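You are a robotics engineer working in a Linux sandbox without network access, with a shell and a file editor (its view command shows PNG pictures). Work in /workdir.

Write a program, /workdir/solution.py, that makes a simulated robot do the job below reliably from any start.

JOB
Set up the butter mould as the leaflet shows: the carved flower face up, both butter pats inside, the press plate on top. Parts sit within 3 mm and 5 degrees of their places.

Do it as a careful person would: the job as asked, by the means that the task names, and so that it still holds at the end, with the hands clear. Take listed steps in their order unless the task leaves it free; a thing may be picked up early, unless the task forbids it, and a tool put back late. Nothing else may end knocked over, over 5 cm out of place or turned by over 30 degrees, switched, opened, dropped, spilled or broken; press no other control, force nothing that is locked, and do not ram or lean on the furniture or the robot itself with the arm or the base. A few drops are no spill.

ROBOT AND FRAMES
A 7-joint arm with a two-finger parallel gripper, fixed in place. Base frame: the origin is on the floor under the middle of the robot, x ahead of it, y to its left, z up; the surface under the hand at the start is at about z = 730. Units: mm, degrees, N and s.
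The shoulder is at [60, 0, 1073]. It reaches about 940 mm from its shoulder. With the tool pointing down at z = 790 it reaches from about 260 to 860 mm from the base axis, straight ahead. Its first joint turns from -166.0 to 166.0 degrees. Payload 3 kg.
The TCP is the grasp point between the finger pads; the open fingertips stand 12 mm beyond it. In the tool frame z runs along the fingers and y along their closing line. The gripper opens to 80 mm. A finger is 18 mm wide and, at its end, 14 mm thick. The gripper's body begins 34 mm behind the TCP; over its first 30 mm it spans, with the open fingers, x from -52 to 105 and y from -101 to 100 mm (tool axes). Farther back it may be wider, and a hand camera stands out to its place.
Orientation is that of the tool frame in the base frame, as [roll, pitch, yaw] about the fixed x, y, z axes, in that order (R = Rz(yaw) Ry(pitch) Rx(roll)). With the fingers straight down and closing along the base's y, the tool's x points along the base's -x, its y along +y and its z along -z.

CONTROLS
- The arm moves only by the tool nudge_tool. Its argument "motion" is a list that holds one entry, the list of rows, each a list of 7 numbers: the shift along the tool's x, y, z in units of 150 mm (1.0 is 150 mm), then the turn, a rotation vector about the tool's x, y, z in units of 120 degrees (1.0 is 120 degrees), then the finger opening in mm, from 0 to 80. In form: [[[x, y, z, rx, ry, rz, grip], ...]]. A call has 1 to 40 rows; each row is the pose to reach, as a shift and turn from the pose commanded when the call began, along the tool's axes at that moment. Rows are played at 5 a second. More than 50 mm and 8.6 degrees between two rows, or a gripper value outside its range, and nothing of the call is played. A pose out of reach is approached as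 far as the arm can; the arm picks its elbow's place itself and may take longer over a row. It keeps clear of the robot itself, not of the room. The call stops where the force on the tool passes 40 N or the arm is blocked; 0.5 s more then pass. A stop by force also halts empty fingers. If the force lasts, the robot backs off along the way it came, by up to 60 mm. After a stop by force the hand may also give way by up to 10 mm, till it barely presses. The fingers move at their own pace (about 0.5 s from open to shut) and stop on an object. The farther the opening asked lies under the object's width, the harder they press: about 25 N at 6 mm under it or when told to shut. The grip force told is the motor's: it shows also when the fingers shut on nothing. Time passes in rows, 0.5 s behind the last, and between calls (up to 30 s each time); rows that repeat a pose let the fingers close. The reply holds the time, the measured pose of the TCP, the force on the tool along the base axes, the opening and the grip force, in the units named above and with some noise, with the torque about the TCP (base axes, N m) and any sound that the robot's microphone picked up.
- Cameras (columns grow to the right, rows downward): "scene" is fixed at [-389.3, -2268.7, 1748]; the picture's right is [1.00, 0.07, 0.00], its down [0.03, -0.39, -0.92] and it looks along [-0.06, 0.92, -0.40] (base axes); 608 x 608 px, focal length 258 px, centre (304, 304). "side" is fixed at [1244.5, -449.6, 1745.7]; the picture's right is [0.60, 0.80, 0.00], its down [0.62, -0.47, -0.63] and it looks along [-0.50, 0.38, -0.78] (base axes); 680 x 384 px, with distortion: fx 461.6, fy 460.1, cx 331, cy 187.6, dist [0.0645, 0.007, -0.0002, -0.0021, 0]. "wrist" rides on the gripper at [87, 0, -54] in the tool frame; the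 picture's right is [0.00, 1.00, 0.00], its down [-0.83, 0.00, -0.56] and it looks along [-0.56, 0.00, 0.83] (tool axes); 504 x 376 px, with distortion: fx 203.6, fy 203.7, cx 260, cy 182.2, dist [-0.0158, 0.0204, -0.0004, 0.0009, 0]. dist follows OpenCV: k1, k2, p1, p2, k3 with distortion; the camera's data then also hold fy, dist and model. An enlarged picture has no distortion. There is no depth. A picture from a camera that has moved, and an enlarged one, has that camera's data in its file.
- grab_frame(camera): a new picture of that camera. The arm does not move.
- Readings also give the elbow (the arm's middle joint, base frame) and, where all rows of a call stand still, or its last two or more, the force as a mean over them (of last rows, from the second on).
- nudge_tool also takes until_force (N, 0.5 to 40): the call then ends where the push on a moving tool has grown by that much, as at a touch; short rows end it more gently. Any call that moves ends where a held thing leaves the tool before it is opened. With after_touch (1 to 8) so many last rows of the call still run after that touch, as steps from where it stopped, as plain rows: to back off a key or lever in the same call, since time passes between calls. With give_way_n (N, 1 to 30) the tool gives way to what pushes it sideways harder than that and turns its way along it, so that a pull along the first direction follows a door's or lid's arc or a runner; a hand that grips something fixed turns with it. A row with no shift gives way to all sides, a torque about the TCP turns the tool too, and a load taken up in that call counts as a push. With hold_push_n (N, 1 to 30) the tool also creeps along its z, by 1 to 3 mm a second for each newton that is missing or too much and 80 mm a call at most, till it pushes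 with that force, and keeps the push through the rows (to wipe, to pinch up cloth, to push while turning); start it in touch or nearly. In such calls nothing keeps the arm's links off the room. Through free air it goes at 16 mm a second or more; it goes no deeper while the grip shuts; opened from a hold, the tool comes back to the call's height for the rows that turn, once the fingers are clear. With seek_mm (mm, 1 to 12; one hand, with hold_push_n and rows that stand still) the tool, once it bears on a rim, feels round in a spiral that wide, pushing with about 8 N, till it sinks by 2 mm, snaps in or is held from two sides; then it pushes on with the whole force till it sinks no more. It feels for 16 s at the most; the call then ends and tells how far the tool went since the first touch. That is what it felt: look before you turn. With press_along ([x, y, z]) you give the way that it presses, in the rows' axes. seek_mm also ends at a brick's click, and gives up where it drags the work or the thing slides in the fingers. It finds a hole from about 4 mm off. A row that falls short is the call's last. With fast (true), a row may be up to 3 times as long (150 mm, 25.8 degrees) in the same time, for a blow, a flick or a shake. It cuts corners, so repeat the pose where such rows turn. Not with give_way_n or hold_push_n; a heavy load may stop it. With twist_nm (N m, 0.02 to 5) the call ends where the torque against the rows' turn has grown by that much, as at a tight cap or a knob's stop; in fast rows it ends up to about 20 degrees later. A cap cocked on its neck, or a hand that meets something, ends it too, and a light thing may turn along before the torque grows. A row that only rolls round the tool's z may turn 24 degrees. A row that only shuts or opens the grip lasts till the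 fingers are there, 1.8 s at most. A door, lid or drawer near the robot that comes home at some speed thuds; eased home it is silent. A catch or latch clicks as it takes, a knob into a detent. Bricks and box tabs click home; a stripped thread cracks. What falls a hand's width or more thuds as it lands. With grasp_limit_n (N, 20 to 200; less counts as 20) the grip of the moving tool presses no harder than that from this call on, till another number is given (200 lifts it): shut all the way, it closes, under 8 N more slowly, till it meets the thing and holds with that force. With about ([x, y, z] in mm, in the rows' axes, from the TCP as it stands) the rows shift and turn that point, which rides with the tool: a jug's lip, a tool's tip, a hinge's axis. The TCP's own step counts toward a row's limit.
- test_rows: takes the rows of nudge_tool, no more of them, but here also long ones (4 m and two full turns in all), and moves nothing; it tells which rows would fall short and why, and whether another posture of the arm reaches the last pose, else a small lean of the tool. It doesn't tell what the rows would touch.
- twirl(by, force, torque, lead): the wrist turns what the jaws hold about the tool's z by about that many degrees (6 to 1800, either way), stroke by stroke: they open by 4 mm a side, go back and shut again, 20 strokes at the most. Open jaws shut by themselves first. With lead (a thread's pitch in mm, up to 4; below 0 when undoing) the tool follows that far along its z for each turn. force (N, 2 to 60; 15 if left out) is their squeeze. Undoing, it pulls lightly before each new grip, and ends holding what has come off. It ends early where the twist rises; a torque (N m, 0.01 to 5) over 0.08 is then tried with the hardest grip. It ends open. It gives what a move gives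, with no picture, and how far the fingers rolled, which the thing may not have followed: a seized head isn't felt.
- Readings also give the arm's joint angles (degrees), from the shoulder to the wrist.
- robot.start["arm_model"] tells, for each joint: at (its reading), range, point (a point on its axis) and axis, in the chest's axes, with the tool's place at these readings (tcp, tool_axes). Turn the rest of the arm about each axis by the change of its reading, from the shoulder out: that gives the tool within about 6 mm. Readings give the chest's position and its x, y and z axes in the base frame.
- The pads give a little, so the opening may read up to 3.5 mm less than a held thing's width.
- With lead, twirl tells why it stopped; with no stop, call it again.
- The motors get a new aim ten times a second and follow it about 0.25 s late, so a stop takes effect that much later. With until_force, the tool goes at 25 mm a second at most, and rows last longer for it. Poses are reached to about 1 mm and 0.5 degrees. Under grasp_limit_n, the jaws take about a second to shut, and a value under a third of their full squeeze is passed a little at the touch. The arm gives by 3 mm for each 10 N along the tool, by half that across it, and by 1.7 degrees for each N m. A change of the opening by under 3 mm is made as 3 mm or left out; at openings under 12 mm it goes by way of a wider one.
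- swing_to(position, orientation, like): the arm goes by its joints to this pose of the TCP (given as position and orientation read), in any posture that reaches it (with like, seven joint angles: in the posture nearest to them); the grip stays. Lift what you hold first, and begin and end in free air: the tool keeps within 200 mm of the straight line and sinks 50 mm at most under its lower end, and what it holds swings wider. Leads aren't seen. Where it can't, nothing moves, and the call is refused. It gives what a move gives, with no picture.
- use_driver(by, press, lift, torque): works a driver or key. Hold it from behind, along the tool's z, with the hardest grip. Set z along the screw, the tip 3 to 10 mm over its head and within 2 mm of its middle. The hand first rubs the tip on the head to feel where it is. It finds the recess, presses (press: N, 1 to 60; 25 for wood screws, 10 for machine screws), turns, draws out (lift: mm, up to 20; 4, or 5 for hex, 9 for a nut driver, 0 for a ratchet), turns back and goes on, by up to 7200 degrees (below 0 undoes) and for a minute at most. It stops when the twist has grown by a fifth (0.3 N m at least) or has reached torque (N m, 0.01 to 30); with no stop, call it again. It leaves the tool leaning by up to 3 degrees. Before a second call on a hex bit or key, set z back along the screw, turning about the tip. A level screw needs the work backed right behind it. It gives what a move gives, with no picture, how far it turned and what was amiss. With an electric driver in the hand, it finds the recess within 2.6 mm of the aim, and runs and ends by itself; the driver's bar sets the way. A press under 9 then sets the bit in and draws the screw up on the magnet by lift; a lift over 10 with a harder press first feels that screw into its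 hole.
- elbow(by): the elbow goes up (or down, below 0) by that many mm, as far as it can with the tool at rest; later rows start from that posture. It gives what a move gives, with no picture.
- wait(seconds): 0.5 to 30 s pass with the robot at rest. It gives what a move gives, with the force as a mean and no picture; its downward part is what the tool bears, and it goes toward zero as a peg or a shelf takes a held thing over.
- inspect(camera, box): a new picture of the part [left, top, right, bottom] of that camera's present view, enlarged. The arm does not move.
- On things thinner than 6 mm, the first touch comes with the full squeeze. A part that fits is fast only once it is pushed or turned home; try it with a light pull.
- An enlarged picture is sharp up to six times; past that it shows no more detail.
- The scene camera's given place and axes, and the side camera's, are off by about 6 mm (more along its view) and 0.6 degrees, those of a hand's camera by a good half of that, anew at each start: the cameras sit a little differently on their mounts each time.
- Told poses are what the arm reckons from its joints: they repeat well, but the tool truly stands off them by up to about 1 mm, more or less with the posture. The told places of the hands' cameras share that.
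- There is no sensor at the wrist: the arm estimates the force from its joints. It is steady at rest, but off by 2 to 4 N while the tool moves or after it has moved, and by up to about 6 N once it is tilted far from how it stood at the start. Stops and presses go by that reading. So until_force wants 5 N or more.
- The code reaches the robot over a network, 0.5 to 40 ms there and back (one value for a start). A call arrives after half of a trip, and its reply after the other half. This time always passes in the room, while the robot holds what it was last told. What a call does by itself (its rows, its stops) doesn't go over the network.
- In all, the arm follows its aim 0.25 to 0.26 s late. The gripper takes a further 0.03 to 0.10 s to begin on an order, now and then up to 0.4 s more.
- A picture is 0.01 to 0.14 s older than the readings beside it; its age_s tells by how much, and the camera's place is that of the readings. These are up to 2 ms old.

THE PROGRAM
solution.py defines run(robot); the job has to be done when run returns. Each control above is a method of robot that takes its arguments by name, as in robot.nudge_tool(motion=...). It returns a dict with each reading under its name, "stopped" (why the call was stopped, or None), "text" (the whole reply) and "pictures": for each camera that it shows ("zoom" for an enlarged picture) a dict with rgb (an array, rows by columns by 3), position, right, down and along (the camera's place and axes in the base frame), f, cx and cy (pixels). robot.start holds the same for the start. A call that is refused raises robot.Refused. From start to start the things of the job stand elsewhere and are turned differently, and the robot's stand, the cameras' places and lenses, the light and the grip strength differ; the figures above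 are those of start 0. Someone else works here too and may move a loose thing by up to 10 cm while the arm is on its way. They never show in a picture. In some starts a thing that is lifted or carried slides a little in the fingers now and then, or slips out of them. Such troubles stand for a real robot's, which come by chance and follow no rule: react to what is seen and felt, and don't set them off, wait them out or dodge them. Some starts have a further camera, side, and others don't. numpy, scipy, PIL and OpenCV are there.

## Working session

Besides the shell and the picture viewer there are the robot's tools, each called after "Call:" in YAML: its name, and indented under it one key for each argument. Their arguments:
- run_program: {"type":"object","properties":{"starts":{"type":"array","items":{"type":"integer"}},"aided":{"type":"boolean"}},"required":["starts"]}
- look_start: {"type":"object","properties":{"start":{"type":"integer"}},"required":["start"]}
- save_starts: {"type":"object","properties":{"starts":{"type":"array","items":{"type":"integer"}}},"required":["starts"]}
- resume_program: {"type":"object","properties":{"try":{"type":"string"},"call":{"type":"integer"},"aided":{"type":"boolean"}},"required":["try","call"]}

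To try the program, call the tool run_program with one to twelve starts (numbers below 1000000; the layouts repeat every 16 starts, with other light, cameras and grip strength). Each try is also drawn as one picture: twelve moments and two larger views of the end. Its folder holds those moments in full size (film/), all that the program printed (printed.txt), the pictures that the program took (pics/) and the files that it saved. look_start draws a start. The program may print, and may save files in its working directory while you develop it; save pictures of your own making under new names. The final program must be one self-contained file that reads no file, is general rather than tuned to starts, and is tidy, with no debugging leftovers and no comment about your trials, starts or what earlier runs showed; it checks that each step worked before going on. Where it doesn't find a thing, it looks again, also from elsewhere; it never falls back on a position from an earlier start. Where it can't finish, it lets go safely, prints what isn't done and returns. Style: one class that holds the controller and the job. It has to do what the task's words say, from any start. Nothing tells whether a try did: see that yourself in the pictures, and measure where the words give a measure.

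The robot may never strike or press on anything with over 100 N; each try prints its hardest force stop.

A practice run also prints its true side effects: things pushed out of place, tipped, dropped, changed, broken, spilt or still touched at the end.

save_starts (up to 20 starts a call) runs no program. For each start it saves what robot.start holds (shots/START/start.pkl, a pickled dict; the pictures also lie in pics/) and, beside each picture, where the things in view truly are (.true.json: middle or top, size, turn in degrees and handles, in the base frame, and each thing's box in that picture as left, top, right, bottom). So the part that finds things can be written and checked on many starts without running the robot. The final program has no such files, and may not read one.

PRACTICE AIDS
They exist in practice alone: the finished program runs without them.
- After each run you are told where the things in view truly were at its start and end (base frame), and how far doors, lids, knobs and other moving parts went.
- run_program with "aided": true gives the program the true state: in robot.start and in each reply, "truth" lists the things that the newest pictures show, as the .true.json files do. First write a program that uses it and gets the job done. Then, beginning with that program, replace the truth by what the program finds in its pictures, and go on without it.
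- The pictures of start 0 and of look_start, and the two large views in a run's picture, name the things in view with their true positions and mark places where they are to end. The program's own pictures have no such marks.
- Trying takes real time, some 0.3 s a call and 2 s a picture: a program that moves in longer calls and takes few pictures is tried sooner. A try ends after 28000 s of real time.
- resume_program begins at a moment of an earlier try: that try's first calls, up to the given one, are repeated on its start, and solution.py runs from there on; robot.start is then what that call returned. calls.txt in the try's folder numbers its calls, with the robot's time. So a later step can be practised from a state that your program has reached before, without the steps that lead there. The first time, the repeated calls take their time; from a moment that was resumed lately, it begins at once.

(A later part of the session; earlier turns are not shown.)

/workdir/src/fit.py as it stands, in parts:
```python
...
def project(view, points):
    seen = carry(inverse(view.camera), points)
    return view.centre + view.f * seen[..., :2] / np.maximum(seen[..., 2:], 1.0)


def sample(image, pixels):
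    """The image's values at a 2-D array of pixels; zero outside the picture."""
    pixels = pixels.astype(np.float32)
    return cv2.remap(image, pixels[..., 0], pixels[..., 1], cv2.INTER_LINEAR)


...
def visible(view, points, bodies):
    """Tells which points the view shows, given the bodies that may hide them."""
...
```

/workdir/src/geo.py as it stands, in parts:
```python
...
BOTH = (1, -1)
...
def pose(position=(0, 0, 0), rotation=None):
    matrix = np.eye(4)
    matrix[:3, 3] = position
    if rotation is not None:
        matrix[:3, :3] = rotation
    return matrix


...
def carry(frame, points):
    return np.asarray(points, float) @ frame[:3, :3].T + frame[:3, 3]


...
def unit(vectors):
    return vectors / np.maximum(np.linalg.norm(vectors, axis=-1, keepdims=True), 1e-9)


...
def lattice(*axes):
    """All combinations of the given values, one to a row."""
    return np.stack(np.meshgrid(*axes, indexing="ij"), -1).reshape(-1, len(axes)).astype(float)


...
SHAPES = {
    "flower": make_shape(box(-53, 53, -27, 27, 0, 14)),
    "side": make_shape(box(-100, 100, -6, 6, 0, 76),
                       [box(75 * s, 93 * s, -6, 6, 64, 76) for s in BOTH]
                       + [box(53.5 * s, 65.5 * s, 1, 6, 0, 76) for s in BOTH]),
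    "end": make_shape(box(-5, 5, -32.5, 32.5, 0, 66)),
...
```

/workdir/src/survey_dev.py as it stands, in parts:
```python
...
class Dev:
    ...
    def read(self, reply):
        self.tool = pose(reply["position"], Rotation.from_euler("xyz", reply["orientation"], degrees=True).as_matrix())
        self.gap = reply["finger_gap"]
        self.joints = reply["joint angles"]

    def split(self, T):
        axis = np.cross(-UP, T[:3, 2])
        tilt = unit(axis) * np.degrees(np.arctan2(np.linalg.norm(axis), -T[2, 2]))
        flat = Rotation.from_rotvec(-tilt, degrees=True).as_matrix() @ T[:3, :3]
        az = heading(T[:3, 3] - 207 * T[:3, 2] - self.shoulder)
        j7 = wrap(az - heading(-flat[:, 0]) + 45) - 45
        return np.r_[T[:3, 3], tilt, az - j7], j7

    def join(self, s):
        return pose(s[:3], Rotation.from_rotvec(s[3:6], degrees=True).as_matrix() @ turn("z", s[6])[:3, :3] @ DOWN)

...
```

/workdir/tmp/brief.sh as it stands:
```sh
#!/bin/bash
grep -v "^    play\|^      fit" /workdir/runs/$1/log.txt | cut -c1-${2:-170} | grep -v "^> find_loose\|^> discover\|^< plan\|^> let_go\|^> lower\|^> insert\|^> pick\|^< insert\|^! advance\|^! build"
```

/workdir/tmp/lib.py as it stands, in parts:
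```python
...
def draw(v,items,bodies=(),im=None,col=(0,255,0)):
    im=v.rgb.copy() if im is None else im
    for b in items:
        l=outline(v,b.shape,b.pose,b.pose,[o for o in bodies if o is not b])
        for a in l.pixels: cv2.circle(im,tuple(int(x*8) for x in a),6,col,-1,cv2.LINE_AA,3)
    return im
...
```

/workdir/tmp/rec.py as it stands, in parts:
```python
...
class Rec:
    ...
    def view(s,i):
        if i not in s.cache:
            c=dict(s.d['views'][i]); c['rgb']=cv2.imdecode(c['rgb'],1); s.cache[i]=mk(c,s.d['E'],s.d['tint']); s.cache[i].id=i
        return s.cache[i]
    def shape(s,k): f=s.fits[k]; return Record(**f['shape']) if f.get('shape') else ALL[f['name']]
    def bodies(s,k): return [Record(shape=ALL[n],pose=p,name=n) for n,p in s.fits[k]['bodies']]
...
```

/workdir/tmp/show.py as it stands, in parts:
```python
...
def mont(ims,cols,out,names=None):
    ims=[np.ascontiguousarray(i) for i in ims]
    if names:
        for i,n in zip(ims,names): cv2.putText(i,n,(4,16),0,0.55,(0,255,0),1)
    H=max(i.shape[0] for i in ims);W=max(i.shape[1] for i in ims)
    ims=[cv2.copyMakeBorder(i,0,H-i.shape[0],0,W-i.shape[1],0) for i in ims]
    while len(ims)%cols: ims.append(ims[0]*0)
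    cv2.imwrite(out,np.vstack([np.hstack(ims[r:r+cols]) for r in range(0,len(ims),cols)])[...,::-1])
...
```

```bash
cd /workdir && bash tmp/brief.sh 031_start19 160 | grep -v "^< see_work\|^   \|^< survey\|^> check_mould\|^> carry_aside\|^< carry_aside True\|^> build\|^> free_hand\|^> set_down\|^! make_way\|^! carry\|^< misfit\|find_loose side None" | sed -n '/side board was dropped/,/end board was dropped/p' | head -60
```

```text
! insert: RuntimeError('the side board was dropped for practice')
> survey  t=276 call=142 cpu=108
< find_loose side [-173.13    1.73   97.14   -1.5   168.19   -0.26] mid [350.94 640.45 799.8 ] s=0.67 c=1.00 e=0.49 n=1097
< find_loose side [-168.02    1.56   98.22   -1.87  168.83   -0.4 ] mid [354.09 636.97 800.79] s=0.65 c=1.00 e=0.58 n=2735
< find_loose side [-167.89    1.55   98.3    -1.92  168.9    -0.42] mid [354.14 636.89 800.85] s=0.64 c=1.00 e=0.57 n=2818
> advance side t=526 call=210 cpu=484
> make_way side t=526 call=210 cpu=484
< carry_aside False
! pick: RuntimeError('the hand met something on its way to the side board')
> survey  t=571 call=216 cpu=534
> advance side t=604 call=240 cpu=537
> make_way side t=604 call=240 cpu=538
< carry_aside False
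! pick: RuntimeError('the side board is no longer where it was')
> survey  t=637 call=242 cpu=588
< find_loose side [-147.33    4.43  102.43    0.68  168.57    0.02] mid [370.91 624.32 805.2 ] s=0.70 c=1.00 e=0.46 n=1195
< find_loose side [-167.93    4.41   98.89    0.73  168.79   -0.21] mid [356.18 638.94 801.65] s=0.66 c=1.00 e=0.48 n=1890
< find_loose side [-167.93    4.41   98.88    0.71  168.83   -0.19] mid [356.18 638.96 801.64] s=0.65 c=1.00 e=0.49 n=1946
< find_loose side [-167.91    4.46   98.39    0.66  168.88   -0.19] mid [356.2  639.   801.14] s=0.66 c=1.00 e=0.54 n=2359
< find_loose side [-147.2     4.38  101.84    0.57  168.58   -0.02] mid [370.95 624.18 804.61] s=0.69 c=1.00 e=0.56 n=2761
< find_loose side [-167.8     4.61   97.81    0.82  168.5    -0.17] mid [356.56 638.85 800.61] s=0.66 c=1.00 e=0.58 n=2775
< find_loose side [-167.8     4.61   97.81    0.82  168.5    -0.17] mid [356.56 638.85 800.61] s=0.66 c=1.00 e=0.58 n=2775
> advance side t=867 call=309 cpu=786
> make_way side t=867 call=309 cpu=787
< carry_aside False
! pick: RuntimeError('the side board is no longer where it was')
> survey  t=900 call=311 cpu=832
< find_loose side [-157.58    4.45  100.67    0.86  168.49    0.1 ] mid [363.55 631.56 803.54] s=0.67 c=1.00 e=0.46 n=1160
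< find_loose side [-168.01    4.41   98.76    0.82  168.76   -0.04] mid [355.99 639.02 801.62] s=0.65 c=1.00 e=0.50 n=1881
< find_loose side [-167.95    4.4    98.8     0.76  168.81   -0.02] mid [356.02 638.99 801.64] s=0.65 c=1.00 e=0.50 n=1940
< find_loose side [-167.76    4.44   98.42    0.72  168.88    0.03] mid [356.16 638.94 801.26] s=0.66 c=1.00 e=0.53 n=2348
< find_loose side [-167.54    4.58   97.88    0.9   168.48    0.06] mid [356.6  638.7  800.77] s=0.66 c=1.00 e=0.57 n=2699
< find_loose side [-167.86    4.51   97.91    0.78  168.64    0.03] mid [356.25 638.94 800.78] s=0.66 c=1.00 e=0.57 n=2772
< find_loose side [-167.94    4.5    97.9     0.76  168.63    0.03] mid [356.19 638.99 800.76] s=0.66 c=1.00 e=0.57 n=2772
> advance side t=1119 call=377 cpu=1033
> make_way side t=1119 call=377 cpu=1034
< carry_aside False
! pick: RuntimeError('the side board is no longer where it was')
> survey  t=1152 call=379 cpu=1077
< find_loose side [-132.2     4.35  105.73    1.12  167.91   -0.2 ] mid [381.63 613.17 808.31] s=0.74 c=0.95 e=0.49 n=1253
< find_loose side [-167.93    4.43   98.82    0.74  168.78   -0.27] mid [356.08 638.95 801.31] s=0.65 c=1.00 e=0.51 n=1889
< find_loose side [-158.01    4.42  100.44    0.91  168.25   -0.19] mid [363.34 631.69 803.  ] s=0.65 c=1.00 e=0.53 n=1966
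< find_loose side [-167.76    4.46   98.6     0.67  168.94   -0.21] mid [356.17 638.94 801.06] s=0.65 c=1.00 e=0.53 n=2342
< find_loose side [-167.72    4.5    98.25    0.68  168.76   -0.16] mid [356.33 638.87 800.74] s=0.65 c=1.00 e=0.56 n=2694
< find_loose side [-167.86    4.51   98.17    0.69  168.72   -0.17] mid [356.25 638.97 800.67] s=0.65 c=1.00 e=0.56 n=2770
< find_loose side [-167.79    4.53   98.17    0.73  168.7    -0.18] mid [356.32 638.91 800.67] s=0.65 c=1.00 e=0.56 n=2768
> advance side t=1368 call=445 cpu=1278
> make_way side t=1368 call=445 cpu=1279
< carry_aside False
! pick: RuntimeError('the side board is no longer where it was')
> survey  t=1402 call=447 cpu=1329
< find_loose side [-167.58    4.78   98.58    0.85  168.63   -0.16] mid [356.7  638.99 801.2 ] s=0.66 c=1.00 e=0.50 n=1116
< find_loose side [-167.66    4.38   99.06    0.74  168.78   -0.39] mid [356.23 638.77 801.67] s=0.66 c=1.00 e=0.55 n=1886
< find_loose side [-167.66    4.35   99.06    0.66  168.83   -0.34] mid [356.2  638.79 801.66] s=0.65 c=1.00 e=0.55 n=1943
< find_loose side [-167.64    4.48   98.56    0.66  168.95   -0.38] mid [356.24 638.91 801.14] s=0.64 c=1.00 e=0.59 n=2334
< find_loose side [-147.08    4.38  102.      0.51  168.71   -0.08] mid [370.88 624.25 804.6 ] s=0.68 c=1.00 e=0.58 n=2732
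< find_loose side [-167.65    4.53   98.17    0.69  168.75   -0.33] mid [356.37 638.88 800.78] s=0.65 c=1.00 e=0.61 n=2753
< find_loose side [-167.67    4.62   98.04    0.78  168.68   -0.32] mid [356.46 638.92 800.66] s=0.64 c=1.00 e=0.61 n=2752
> advance side t=1624 call=512 cpu=1521
> make_way side t=1624 call=512 cpu=1522
```

```bash
cd /workdir && export OMP_NUM_THREADS=1 && grep -h "^< pick gap=6[0-9]" runs/0[23]*/log.txt | cut -c1-20 | sort | uniq -c; grep -m1 -B32 "fell short" runs/031_start25/log.txt | grep -v "fit#" | cut -c1-220; grep -n "find_loose side \[" runs/031_start19/log.txt | sed -n 4p; awk '/find_loose side \[-147.33/{exit} /fit#.* side/{l[n++%6]=$0} END{for(i in l) print l[i]}' runs/031_start19/log.txt | cut -c1-170
```

```text
      1 < pick gap=63.8 at [
      1 < pick gap=64.0 at [
      1 < pick gap=64.2 at [
      2 < pick gap=64.3 at [
      2 < pick gap=65.1 at [
      5 < pick gap=65.3 at [
    play 1 u [-83.6    5.8  168.06] err [-0.75 -0.21 -0.04] gap=15.4 g=30.0 F=[-1.3, -0.4, -1.0] str=546 J=[6, 25, 6, 108, -1, 53, 14] 
< see_work seat [-84.37   0.52  60.    -0.     0.    -0.51] grip [ 0.49 -1.16 51.58 -0.13  0.74 89.91]
    play 3 u [-83.37   5.89 153.01] err [-1.08 -0.46  0.38] gap=15.4 g=29.8 F=[0.5, 1.4, 0.6] str=545 J=[6, 26, 6, 109, -1, 51, 14] 
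< see_work seat [-83.38   0.23  60.     0.    -0.     0.07] grip [ 0.71 -0.77 51.92 -0.11  0.85 89.96]
    play 20 u [-83.64   5.28 149.1 ] err [-0.29 -0.54 -0.1 ] gap=15.4 g=29.4 F=[-1.8, -0.5, 0.4] str=544 J=[6, 27, 6, 109, -1, 50, 13] 
    play 20 u [-84.36   5.88 144.  ] err [-0.89  0.18 -0.05] gap=15.4 g=30.2 F=[-1.5, 1.1, 0.0] str=545 J=[6, 27, 6, 109, -1, 50, 13] 
    play 20 u [-83.84   4.61 138.7 ] err [ 0.35 -0.34  0.37] gap=15.4 g=30.2 F=[-1.1, -1.8, 0.8] str=544 J=[6, 28, 5, 109, -2, 49, 13] 
    play 20 u [-84.52   3.1  134.5 ] err [-0.75  0.35 -0.48] gap=15.4 g=30.1 F=[-0.9, -2.8, -0.9] str=538 J=[6, 27, 6, 110, -1, 47, 13] 
    play 20 u [-83.36  -0.27 131.69] err [-0.99 -0.79 -2.53] gap=15.4 g=30.4 F=[0.2, -2.5, 5.6] str=520 J=[7, 26, 5, 115, -2, 40, 14] 
    play 20 u [-82.97   0.35 127.09] err [-0.86 -1.17 -2.94] gap=15.4 g=29.8 F=[-0.5, -4.3, 10.5] str=518 J=[7, 26, 5, 115, -2, 39, 15] 
    play 17 u [-83.11   1.95 124.79] err [-2.44  0.47 -4.9 ] gap=15.4 g=30.1 F=[4.1, -4.8, 19.3] str=520 J=[7, 27, 5, 115, -3, 39, 15] 
< see_work seat [-83.51   1.28  60.     0.    -0.     0.93] grip [ 0.55 -2.03 50.18  7.84 -7.24 89.4 ]
    play 11 [-85.3   -1.98 156.9 ] err [4.17 1.55 9.9 ] gap=15.4 g=30.8 F=[-2.3, -0.3, -0.6] str=519 J=[7, 23, 5, 115, -2, 43, 15] 
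! insert: RuntimeError('the arm fell short of a pose')
755:< find_loose side [-147.33    4.43  102.43    0.68  168.57    0.02] mid [370.91 624.32 805.2 ] s=0.70 c=1.00 e=0.46 n=1195
      fit#431 side v 74..79 [  4.57  31.64  90.73   0.14 179.76   3.79] d [-2.73 -0.55 -1.4   2.92  1.33 -0.4 ] s=0.45 e=0.48 n=933
      fit#432 side v 74..79 [-167.89    4.54   98.79    0.7   168.82   -0.12] d [ 2.55  0.1   0.06 -0.03  0.4   0.16] s=0.65 e=0.48 n=1119
      fit#427 side v 74..79 [-239.89   31.94    8.67   18.73  -20.19   -0.93] d [1.86 0.2  1.13 0.14 0.07 0.07] s=0.43 e=0.71 n=787
      fit#428 side v 74..79 [  3.55 -30.3   19.72   8.47  -3.66   1.26] d [ 0.17  2.58  0.85  1.9  -1.14  1.02] s=0.45 e=0.61 n=1376
      fit#429 side v 74..79 [  -2.44  -41.4    94.96 -172.88   -1.39   -4.4 ] d [-1.27 -0.2  -0.28 -1.41 -0.73  0.35] s=0.49 e=0.61 n=1096
      fit#430 side v 74..79 [  3.95  39.4   13.67  -2.4   -8.35 179.27] d [ 0.36  1.15 -1.21  1.15 -0.07  0.3 ] s=0.41 e=0.63 n=1474
```

```bash
cd /workdir && export OMP_NUM_THREADS=1 && cat > tmp/t50.py <<'E'
exec(open('/workdir/tmp/rec.py').read().split("if __name__")[0])
def face(v,place,s):
    pts=carry(place,lattice([5*s],np.arange(-32,32,.25),np.arange(1,65,.25)))
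    px=project(v,pts).reshape(256,256,2)
    im=sample(v.rgb.astype(np.float32),px).transpose(1,0,2)[::-1]
    g=im.mean(-1); g=g/cv2.GaussianBlur(g,(0,0),25)
    return np.dstack([np.clip(128+(cv2.GaussianBlur(g,(0,0),1.5)-1)*900,0,255)]*3).astype(np.uint8)
ims=[]
for run,ks in (('031_start18',[332]),('031_start25',None),('031_start17',None),('028_start20',None),('028_start21',None),('028_start24',None)):
    r=Rec(run)
    if ks is None: ks=[[k for k,f in enumerate(r.fits) if f['name']=='end' and len(f['views'])>5 and f['support']>.75][0]]
    for k in ks:
        f=r.fits[k]; best=[]
        for i in f['views']:
            v=r.view(i); mid=carry(f['pose'],[0,0,33]); d=v.camera[:3,3]-mid; c=unit(d)@f['pose'][:3,0]
            pts=carry(f['pose'],lattice([5.5*np.sign(c)],range(-30,31,10),range(3,64,10)))
            vis=visible(v,pts,r.bodies(k)).mean()
            best.append((vis*abs(c)*(v.f/np.linalg.norm(d))**2,i,np.sign(c),v.f/np.linalg.norm(d)))
        for b in sorted(best,reverse=True)[:2]:
            print(run,b); ims.append(face(r.view(b[1]),f['pose'],b[2]))
mont(ims,4,'/workdir/tmp/a.png')
E
python3 tmp/t50.py
```

```text
031_start18 (np.float64(12.512560584212194), 127, np.float64(1.0), np.float64(3.5406412025654177))
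031_start25 (np.float64(0.21376249894660657), 10, np.float64(1.0), np.float64(0.6259480274826791))
031_start25 (np.float64(0.1859451935437802), 12, np.float64(1.0), np.float64(0.5594197203142471))
031_start17 (np.float64(0.20639587838604545), 10, np.float64(1.0), np.float64(0.6076938538988425))
031_start17 (np.float64(0.17879190484923474), 12, np.float64(1.0), np.float64(0.5522448635898343))
028_start20 (np.float64(0.20496122028488678), 10, np.float64(1.0), np.float64(0.6069839053113538))
028_start20 (np.float64(0.1760495331052693), 12, np.float64(1.0), np.float64(0.5503317085830701))
028_start21 (np.float64(0.1941360552322225), 10, np.float64(1.0), np.float64(0.5975598198307768))
028_start21 (np.float64(0.18518266425192), 12, np.float64(1.0), np.float64(0.5535370778056597))
028_start24 (np.float64(0.23248188030276407), 10, np.float64(1.0), np.float64(0.6065465986623579))
028_start24 (np.float64(0.19954963888429725), 12, np.float64(1.0), np.float64(0.5482629392896244))
```

View /workdir/tmp/a.png

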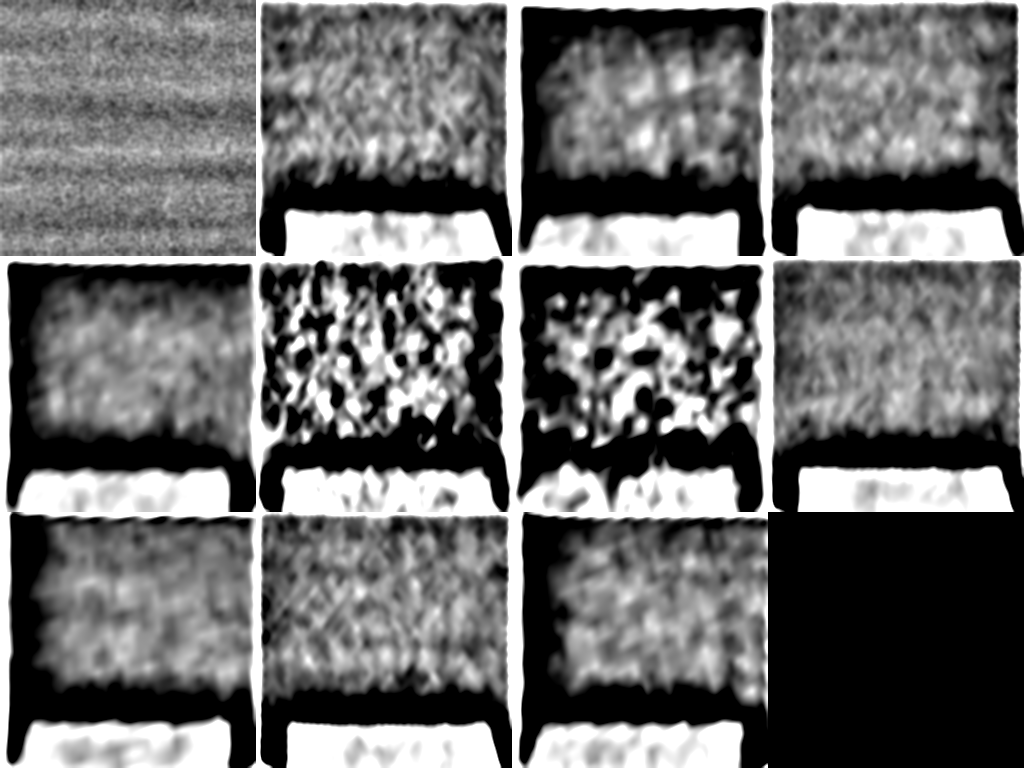

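```bash
cd /workdir && export OMP_NUM_THREADS=1 && cat > tmp/t51.py <<'E'
exec(open('/workdir/tmp/rec.py').read().split("if __name__")[0])
import glob,os
def grain(views, body, bodies):
    """How much more the light varies up an end board's faces than across them."""
    spreads = np.zeros(2); info=[]
    for view, face in product(views, BOTH):
        points = carry(body.pose, lattice([5.3 * face], np.arange(-27.5, 28, 0.5), np.arange(5.5, 61, 0.5)))
        shown = visible(view, points, [*bodies, body]).reshape(111, 111).astype(np.float32)
        d=view.camera[:3,3]-points.mean(0); c=face*unit(d)@body.pose[:3,0]
        if shown.mean()<0.25 or c<0.15: continue
        light = np.log(sample(view.image, project(view, points).reshape(111, 111, 2)).sum(-1) + 10)
        for axis in (0, 1):
            steps = np.diff(gaussian_filter1d(light, 2, axis=axis), axis=axis)
            ok=cv2.erode(shown,np.ones((9,9)))[:steps.shape[0],:steps.shape[1]]>0
            st=np.where(ok,steps,np.nan); good=ok.sum(1-axis)>30
            if good.sum()<25: break
            m=np.nanmedian(np.compress(good,st,axis),axis=1-axis)
            spreads[axis]=np.median(np.abs(m-np.median(m)))
        else: info.append('%.1f(sc%.1f c%.1f v%.1f)'%(spreads[1]/spreads[0],view.f/np.linalg.norm(d),c,shown.mean()))
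    return info
import warnings; warnings.simplefilter('ignore')
for d in sorted(glob.glob('/workdir/runs/028*')+glob.glob('/workdir/runs/024*')+glob.glob('/workdir/runs/031*')):
    run=os.path.basename(d); r=Rec(run); out=[]
    # first check of a seated end board; later single close views of flat ones
    k=[k for k,f in enumerate(r.fits) if f['name']=='end' and np.shape(f['spread'])==(6,) and tuple(f['spread'])==(2, 2, 1.5, 2, 2, 2)]
    if k:
        f=r.fits[k[0]]; print(run,'seated',*grain([r.view(i) for i in f['views']],Record(shape=SHAPES['end'],pose=f['pose']),r.bodies(k[0])))
    for k,f in enumerate(r.fits):
        if f['name']=='end' and tuple(f['spread'])==(4, 4, 2, 3, 3, 3):
            g=grain([r.view(f['views'][0])],Record(shape=SHAPES['end'],pose=f['pose']),r.bodies(k))
            if g: out.append('#%d '%k+' '.join(g))
    if out: print('      close',*out[:6])
E
python3 tmp/t51.py
```

```text
024_start10 seated 0.7(sc1.4 c0.2 v0.9)
024_start14 seated 0.6(sc1.4 c0.2 v0.9)
024_start2 seated 0.2(sc1.4 c0.2 v0.9)
024_start4 seated 1.3(sc1.4 c0.2 v0.9)
024_start9 seated 0.5(sc1.4 c0.2 v0.9)
028_start20 seated 0.9(sc1.0 c0.4 v0.8)
028_start21 seated 1.2(sc1.0 c0.5 v0.8)
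028_start23 seated 0.8(sc1.0 c0.5 v0.8)
028_start24 seated 0.7(sc1.0 c0.5 v0.8)
031_start17 seated 0.6(sc1.0 c0.5 v0.8)
031_start18 seated 2.3(sc1.1 c1.0 v0.9) 1.8(sc1.3 c0.9 v0.7) 1.6(sc0.9 c0.7 v1.0)
      close #253 3.8(sc4.0 c1.0 v0.6) #331 4.7(sc3.7 c1.0 v1.0) #362 7.1(sc3.7 c1.0 v1.0) #387 6.0(sc3.7 c1.0 v1.0) #412 4.7(sc3.7 c1.0 v1.0) #437 6.4(sc3.7 c1.0 v1.0)
031_start19 seated 0.3(sc1.5 c0.5 v1.0) 0.7(sc1.1 c0.6 v1.0)
031_start25 seated 0.7(sc1.0 c0.5 v0.8)
      close #430 8.0(sc3.8 c1.0 v1.0)
```

```bash
cd /workdir && export OMP_NUM_THREADS=1 && cat > tmp/t52.py <<'E'
exec(open('/workdir/tmp/t50.py').read().split("ims=[]")[0])
ims=[]
for run in ('028_start20','028_start21','028_start23','028_start24','024_start10','024_start14','024_start2','024_start4','024_start9','031_start25','030_start22','030_start16'):
    r=Rec(run); best=[]; seen=set()
    for k,f in enumerate(r.fits[:330]):
        if len(f['views'])!=1 or f['views'][0] in seen: continue
        bs=r.bodies(k)
        for b in bs:
            if b.name=='end' and abs(b.pose[2,2])>.99:
                seen.add(f['views'][0]); v=r.view(f['views'][0]); mid=carry(b.pose,[0,0,33]); d=v.camera[:3,3]-mid; c=unit(d)@b.pose[:3,0]
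                pts=carry(b.pose,lattice([5.5*np.sign(c)],range(-30,31,10),range(3,64,10)))
                best.append((visible(v,pts,bs).mean()*abs(c)*(v.f/np.linalg.norm(d))**2,v.id,np.sign(c),b.pose))
    best.sort(key=lambda b:-b[0]); b=best[0]; print(run,b[:3])
    acc=[face(r.view(b[1]),b[3],b[2]).astype(float) for b in best[:5] if np.linalg.norm(b[3]-best[0][3])<3 and b[2]==best[0][2]]
    ims.append(np.mean(acc,0).astype(np.uint8))
mont(ims,4,'/workdir/tmp/a.png')
E
python3 tmp/t52.py | cut -c1-60
```

```text
028_start20 (np.float64(2.0922457770034018), 59, np.float64(
028_start21 (np.float64(2.210575704440315), 55, np.float64(1
028_start23 (np.float64(2.1357602018271344), 53, np.float64(
028_start24 (np.float64(2.121642768130472), 56, np.float64(1
024_start10 (np.float64(2.01840766433), 47, np.float64(-1.0)
024_start14 (np.float64(1.9285926156510553), 77, np.float64(
024_start2 (np.float64(2.1371070505236447), 38, np.float64(1
024_start4 (np.float64(2.0880941772210044), 43, np.float64(1
024_start9 (np.float64(2.210021954782498), 39, np.float64(1.
031_start25 (np.float64(0.34621268146077844), 41, np.float64
030_start22 (np.float64(2.165451485972781), 70, np.float64(1
030_start16 (np.float64(1.998498326280077), 79, np.float64(1
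```

View /workdir/tmp/a.png

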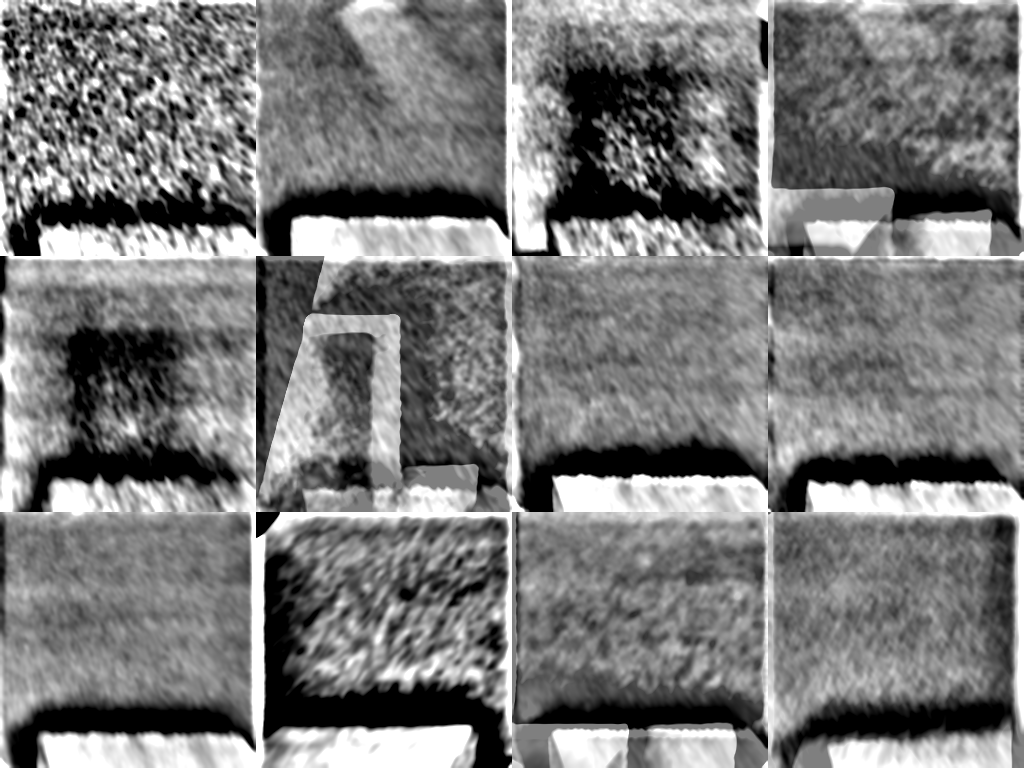

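```bash
cd /workdir && export OMP_NUM_THREADS=1 && python3 - <<'E'
exec(open('/workdir/tmp/rec.py').read().split("if __name__")[0])
r=Rec('031_start19'); f=r.fits[432]; ims=[]
for i in f['views']:
    v=r.view(i); ims.append(draw(v,[Record(shape=SHAPES['side'],pose=f['pose'])],r.bodies(432))[::-1,::-1])
mont(ims,3,'/workdir/tmp/a.png')
E
```

```text
(no output)
```

View /workdir/tmp/a.png

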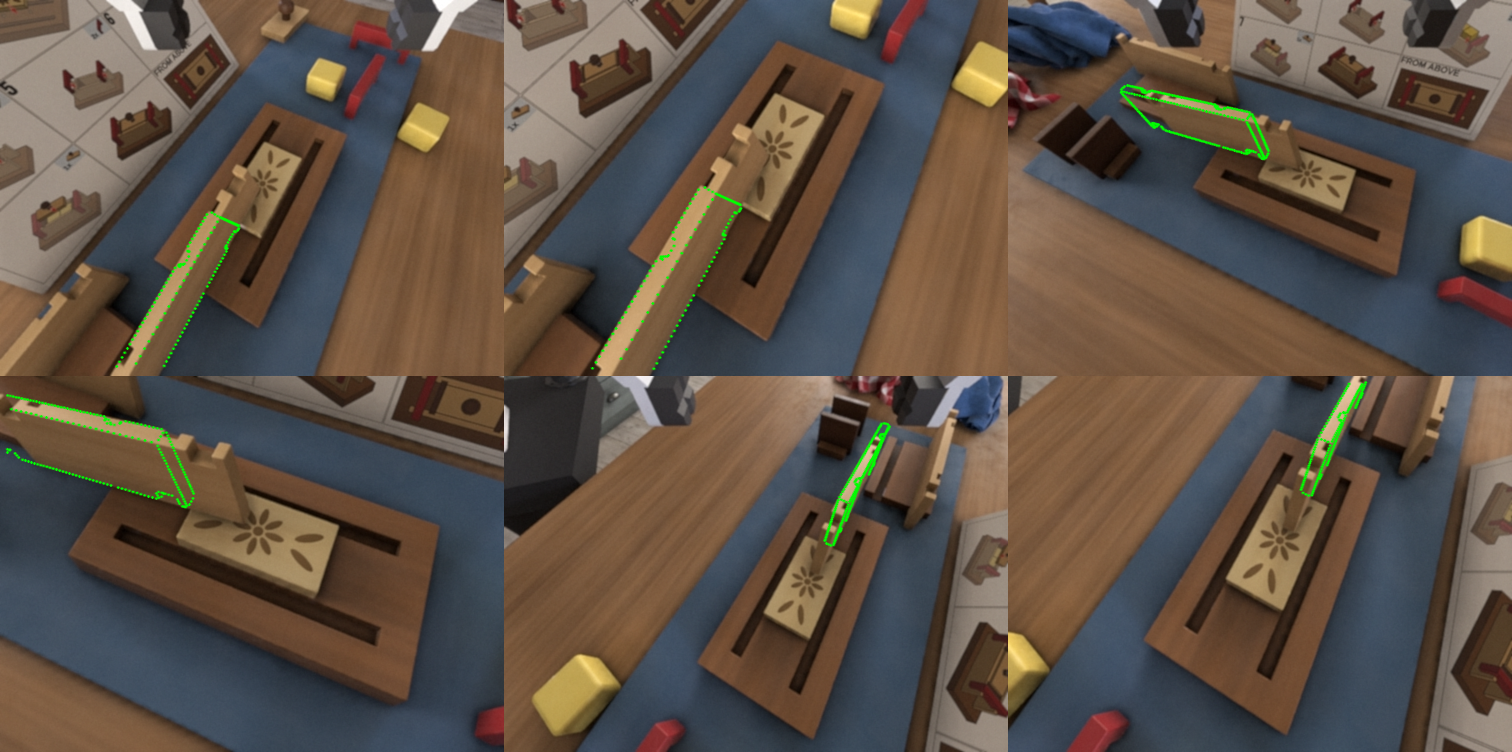

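```bash
cd /workdir && export OMP_NUM_THREADS=1 && awk '/survey  t=685/,/advance end t=1018/' runs/031_start17/log.txt | grep "^   end\|fit#.* end v \[[0-9]*\]\|^! pick\|^< plan cost\|^> advance\|find_loose end" | cut -c1-175 | head -48; awk '/advance end t=896/,/free_hand/' runs/031_start17/log.txt | grep "play" | cut -c1-150
```

```text
   end [-252.78 -100.19   -0.49    0.2     0.06   -0.35] seat=None racked=False
   end [-261.49  -71.23    0.38   -0.     -0.04    1.02] seat=None racked=True
> advance end t=791 call=374 cpu=269
< plan cost=0.15 grip=[ 0.  0. 44.  0.  0. 90.] w=10 open=34.0 rel=22 target=[59.5 -0.  30.  -0.   0.   0. ]
< plan cost=0.18 grip=[ 0.  0. 44.  0.  0. 90.] w=10 open=34.0 rel=22 target=[-59.5   0.   30.   -0.    0.    0. ]
< plan cost=0.15 grip=[ 0.  0. 44.  0.  0. 90.] w=10 open=34.0 rel=22 target=[59.5 -0.  30.  -0.   0.   0. ]
< plan cost=0.18 grip=[ 0.  0. 44.  0.  0. 90.] w=10 open=34.0 rel=22 target=[-59.5   0.   30.   -0.    0.    0. ]
      fit#297 end v [105] [-262.56 -100.92    0.2     1.09    8.5    -1.09] d [-9.77 -0.79  0.68  0.87  8.44 -0.76] s=0.69 e=0.31 n=93
      fit#298 end v [105] [-263.02 -100.98    0.4     0.88    8.98   -0.9 ] d [-0.49 -0.07  0.13 -0.22  0.48  0.17] s=0.69 e=0.33 n=93
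      fit#299 end v [105] [-257.24  -68.16   33.44   90.5     6.29   -7.82] d [-0.23 -0.01 -0.45 -0.39  0.09 -0.47] s=0.69 e=0.31 n=91
< plan cost=5.51 grip=[  0.    22.    40.   -95.85 -95.85 -47.27] w=10 open=34.0 rel=22 target=[ -90.15 -220.35   54.96  -69.09  166.19    0.32]
      fit#300 end v [106] [-256.91  -65.64   32.31   91.09    6.42   -7.3 ] d [ 0.46 -1.1  -2.51  0.54  0.46  0.26] s=0.88 e=0.07 n=51
      fit#301 end v [106] [-256.9   -65.64   32.29   91.12    6.43   -7.27] d [ 0.01 -0.02 -0.    0.03  0.03  0.01] s=0.88 e=0.06 n=51
      fit#302 end v [106] [-252.41  -98.82   63.93 -178.42    0.96   13.44] d [-0.08 -0.56  0.3  -0.2   0.1   0.07] s=0.89 e=0.06 n=51
< plan cost=0.37 grip=[   0.      0.     22.    127.28 -127.28    0.  ] w=10 open=34.0 rel=22 target=[-299.99 -280.9    54.97 -166.02  -69.02   -0.03]
      fit#303 end v [107] [-252.41  -92.93   65.75 -175.43   -0.42   12.56] d [-0.33 -5.92 -1.69  2.98  0.4  -1.12] s=0.82 e=0.21 n=86
      fit#304 end v [107] [-252.31  -91.92   65.47 -175.93   -0.64   12.77] d [ 0.14 -0.99  0.34 -0.53 -0.12 -0.1 ] s=0.84 e=0.23 n=87
      fit#305 end v [107] [-257.13 -123.04   30.75  -85.83    6.27    6.54] d [-0.01  0.09  0.44 -0.11  0.11  0.04] s=0.84 e=0.20 n=85
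< plan cost=5.33 grip=[  0.   -22.    26.    40.97  40.97 -83.07] w=10 open=34.0 rel=22 target=[ -90.22 -220.13  -11.04    0.03    0.26 -134.85]
      fit#306 end v [108] [-260.84 -120.27   30.34  -86.07    2.28    4.46] d [-3.59  1.12  2.73 -0.22 -1.35 -3.85] s=0.86 e=0.13 n=47
      fit#307 end v [108] [-260.76 -119.4    30.4   -86.5     2.15    4.34] d [ 0.1  -0.01  0.87 -0.43  0.   -0.16] s=0.85 e=0.13 n=44
      fit#308 end v [108] [-263.86  -85.07   -0.23    3.67    4.1     1.41] d [ 0.22  0.08  0.01 -0.22 -0.23  0.01] s=0.87 e=0.11 n=52
< plan cost=0.29 grip=[ 0.  0. 44.  0.  0. 90.] w=10 open=34.0 rel=22 target=[-300.06 -280.67  -11.03    0.21   -0.02   45.15]
! pick: RuntimeError('the fingers missed the end board')
   end [-262.02  -89.55    0.83    4.39    3.92    1.69] seat=None racked=False
   end [-266.33  -70.17    1.51    0.15    0.06    0.91] seat=None racked=True
> advance end t=896 call=424 cpu=282
< plan cost=0.70 grip=[  0.   0.  44.  -0.  -0. -90.] w=10 open=34.0 rel=22 target=[ 59.5   0.   30.   -0.    0.  180. ]
< plan cost=0.74 grip=[  0.   0.  44.  -0.  -0. -90.] w=10 open=34.0 rel=22 target=[-59.5  -0.   30.   -0.    0.  180. ]
< plan cost=0.52 grip=[  0.   0.  44.  -0.  -0. -90.] w=10 open=34.0 rel=22 target=[ 59.5   0.   30.   -0.    0.  180. ]
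< plan cost=0.55 grip=[  0.   0.  44.  -0.  -0. -90.] w=10 open=34.0 rel=22 target=[-59.5  -0.   30.   -0.    0.  180. ]
      fit#318 end v [118] [-271.23  -67.94    5.15    1.5     0.19    0.87] d [-4.87  2.32  3.63  1.35  0.12 -0.04] s=0.94 e=0.16 n=93
      fit#319 end v [118] [-271.18  -69.02    1.99    0.17    0.09    0.9 ] d [-0.01 -0.33  0.09 -0.01 -0.    0.03] s=0.92 e=0.27 n=93
< plan cost=3.69 grip=[  0.   0.  44.  -0.  -0. -90.] w=10 open=41.2 rel=22 target=[-59.5  -0.   30.   -0.    0.  180. ]
! pick: RuntimeError('the fingers missed the end board')
   end [-261.19  -93.54   -0.36    0.19    0.06   -0.26] seat=None racked=False
   end [-276.04  -70.01    1.33    0.2     0.03    0.61] seat=None racked=True
> advance end t=956 call=456 cpu=288
< plan cost=4.02 grip=[ 0.  7. 44.  0.  0. 90.] w=10 open=41.2 rel=22 target=[59.5  0.  30.  -0.  -0.   0. ]
< plan cost=4.05 grip=[ 0.  7. 44.  0.  0. 90.] w=10 open=41.2 rel=22 target=[-59.5   0.   30.   -0.   -0.    0. ]
      fit#330 end v [128] [-269.83  -68.56    3.45   -0.32   -1.51    0.98] d [ 6.22  1.39  2.12 -0.52 -1.54  0.37] s=0.84 e=0.29 n=73
      fit#331 end v [128] [-271.79  -67.18    1.77    0.19    0.01    2.26] d [-1.03  1.11  0.03 -0.01 -0.04  1.28] s=0.82 e=0.36 n=72
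< plan cost=3.80 grip=[ 0.  7. 44.  0.  0. 90.] w=10 open=41.2 rel=22 target=[59.5  0.  30.  -0.  -0.   0. ]
! pick: RuntimeError('the fingers missed the end board')
   end [-260.58  -92.95    0.      0.22    0.06    0.12] seat=None racked=False
   end [-276.24  -69.56    1.78    0.27    0.09    2.24] seat=None racked=True
> advance end t=1018 call=488 cpu=295
    play 6 [-266.88  -70.36  122.88] err [ 0.19 -0.72 -0.36] gap=80.1 g=0.0 F=[1.1, -0.2, 0.2] str=623 J=[66, 44, 16, 87, -14, 51, -139] 
    play 4 [-266.6   -70.36  122.88] err [ 0.13 -0.22 -0.25] gap=40.9 g=0.0 F=[1.1, 0.0, -0.2] str=623 J=[66, 44, 16, 87, -14, 51, -139] 
    play 14 u [-269.76  -69.49   47.69] err [-0.36 -1.05 -1.71] gap=40.9 g=0.1 F=[1.3, -0.6, 1.4] str=626 J=[67, 51, 15, 86, -13, 43, -140] stopped in
    play 4 [-265.87  -68.56   47.79] err [ 0.87  3.89 -0.31] gap=19.9 g=35.9 F=[4.7, -5.9, 1.2] str=626 J=[67, 51, 14, 86, -13, 44, -140] 
    play 4 [-265.52  -68.63   47.79] err [-0.07  0.35 -0.01] gap=40.9 g=0.1 F=[-0.5, -1.5, 0.1] str=626 J=[67, 51, 14, 86, -13, 44, -140] 
```

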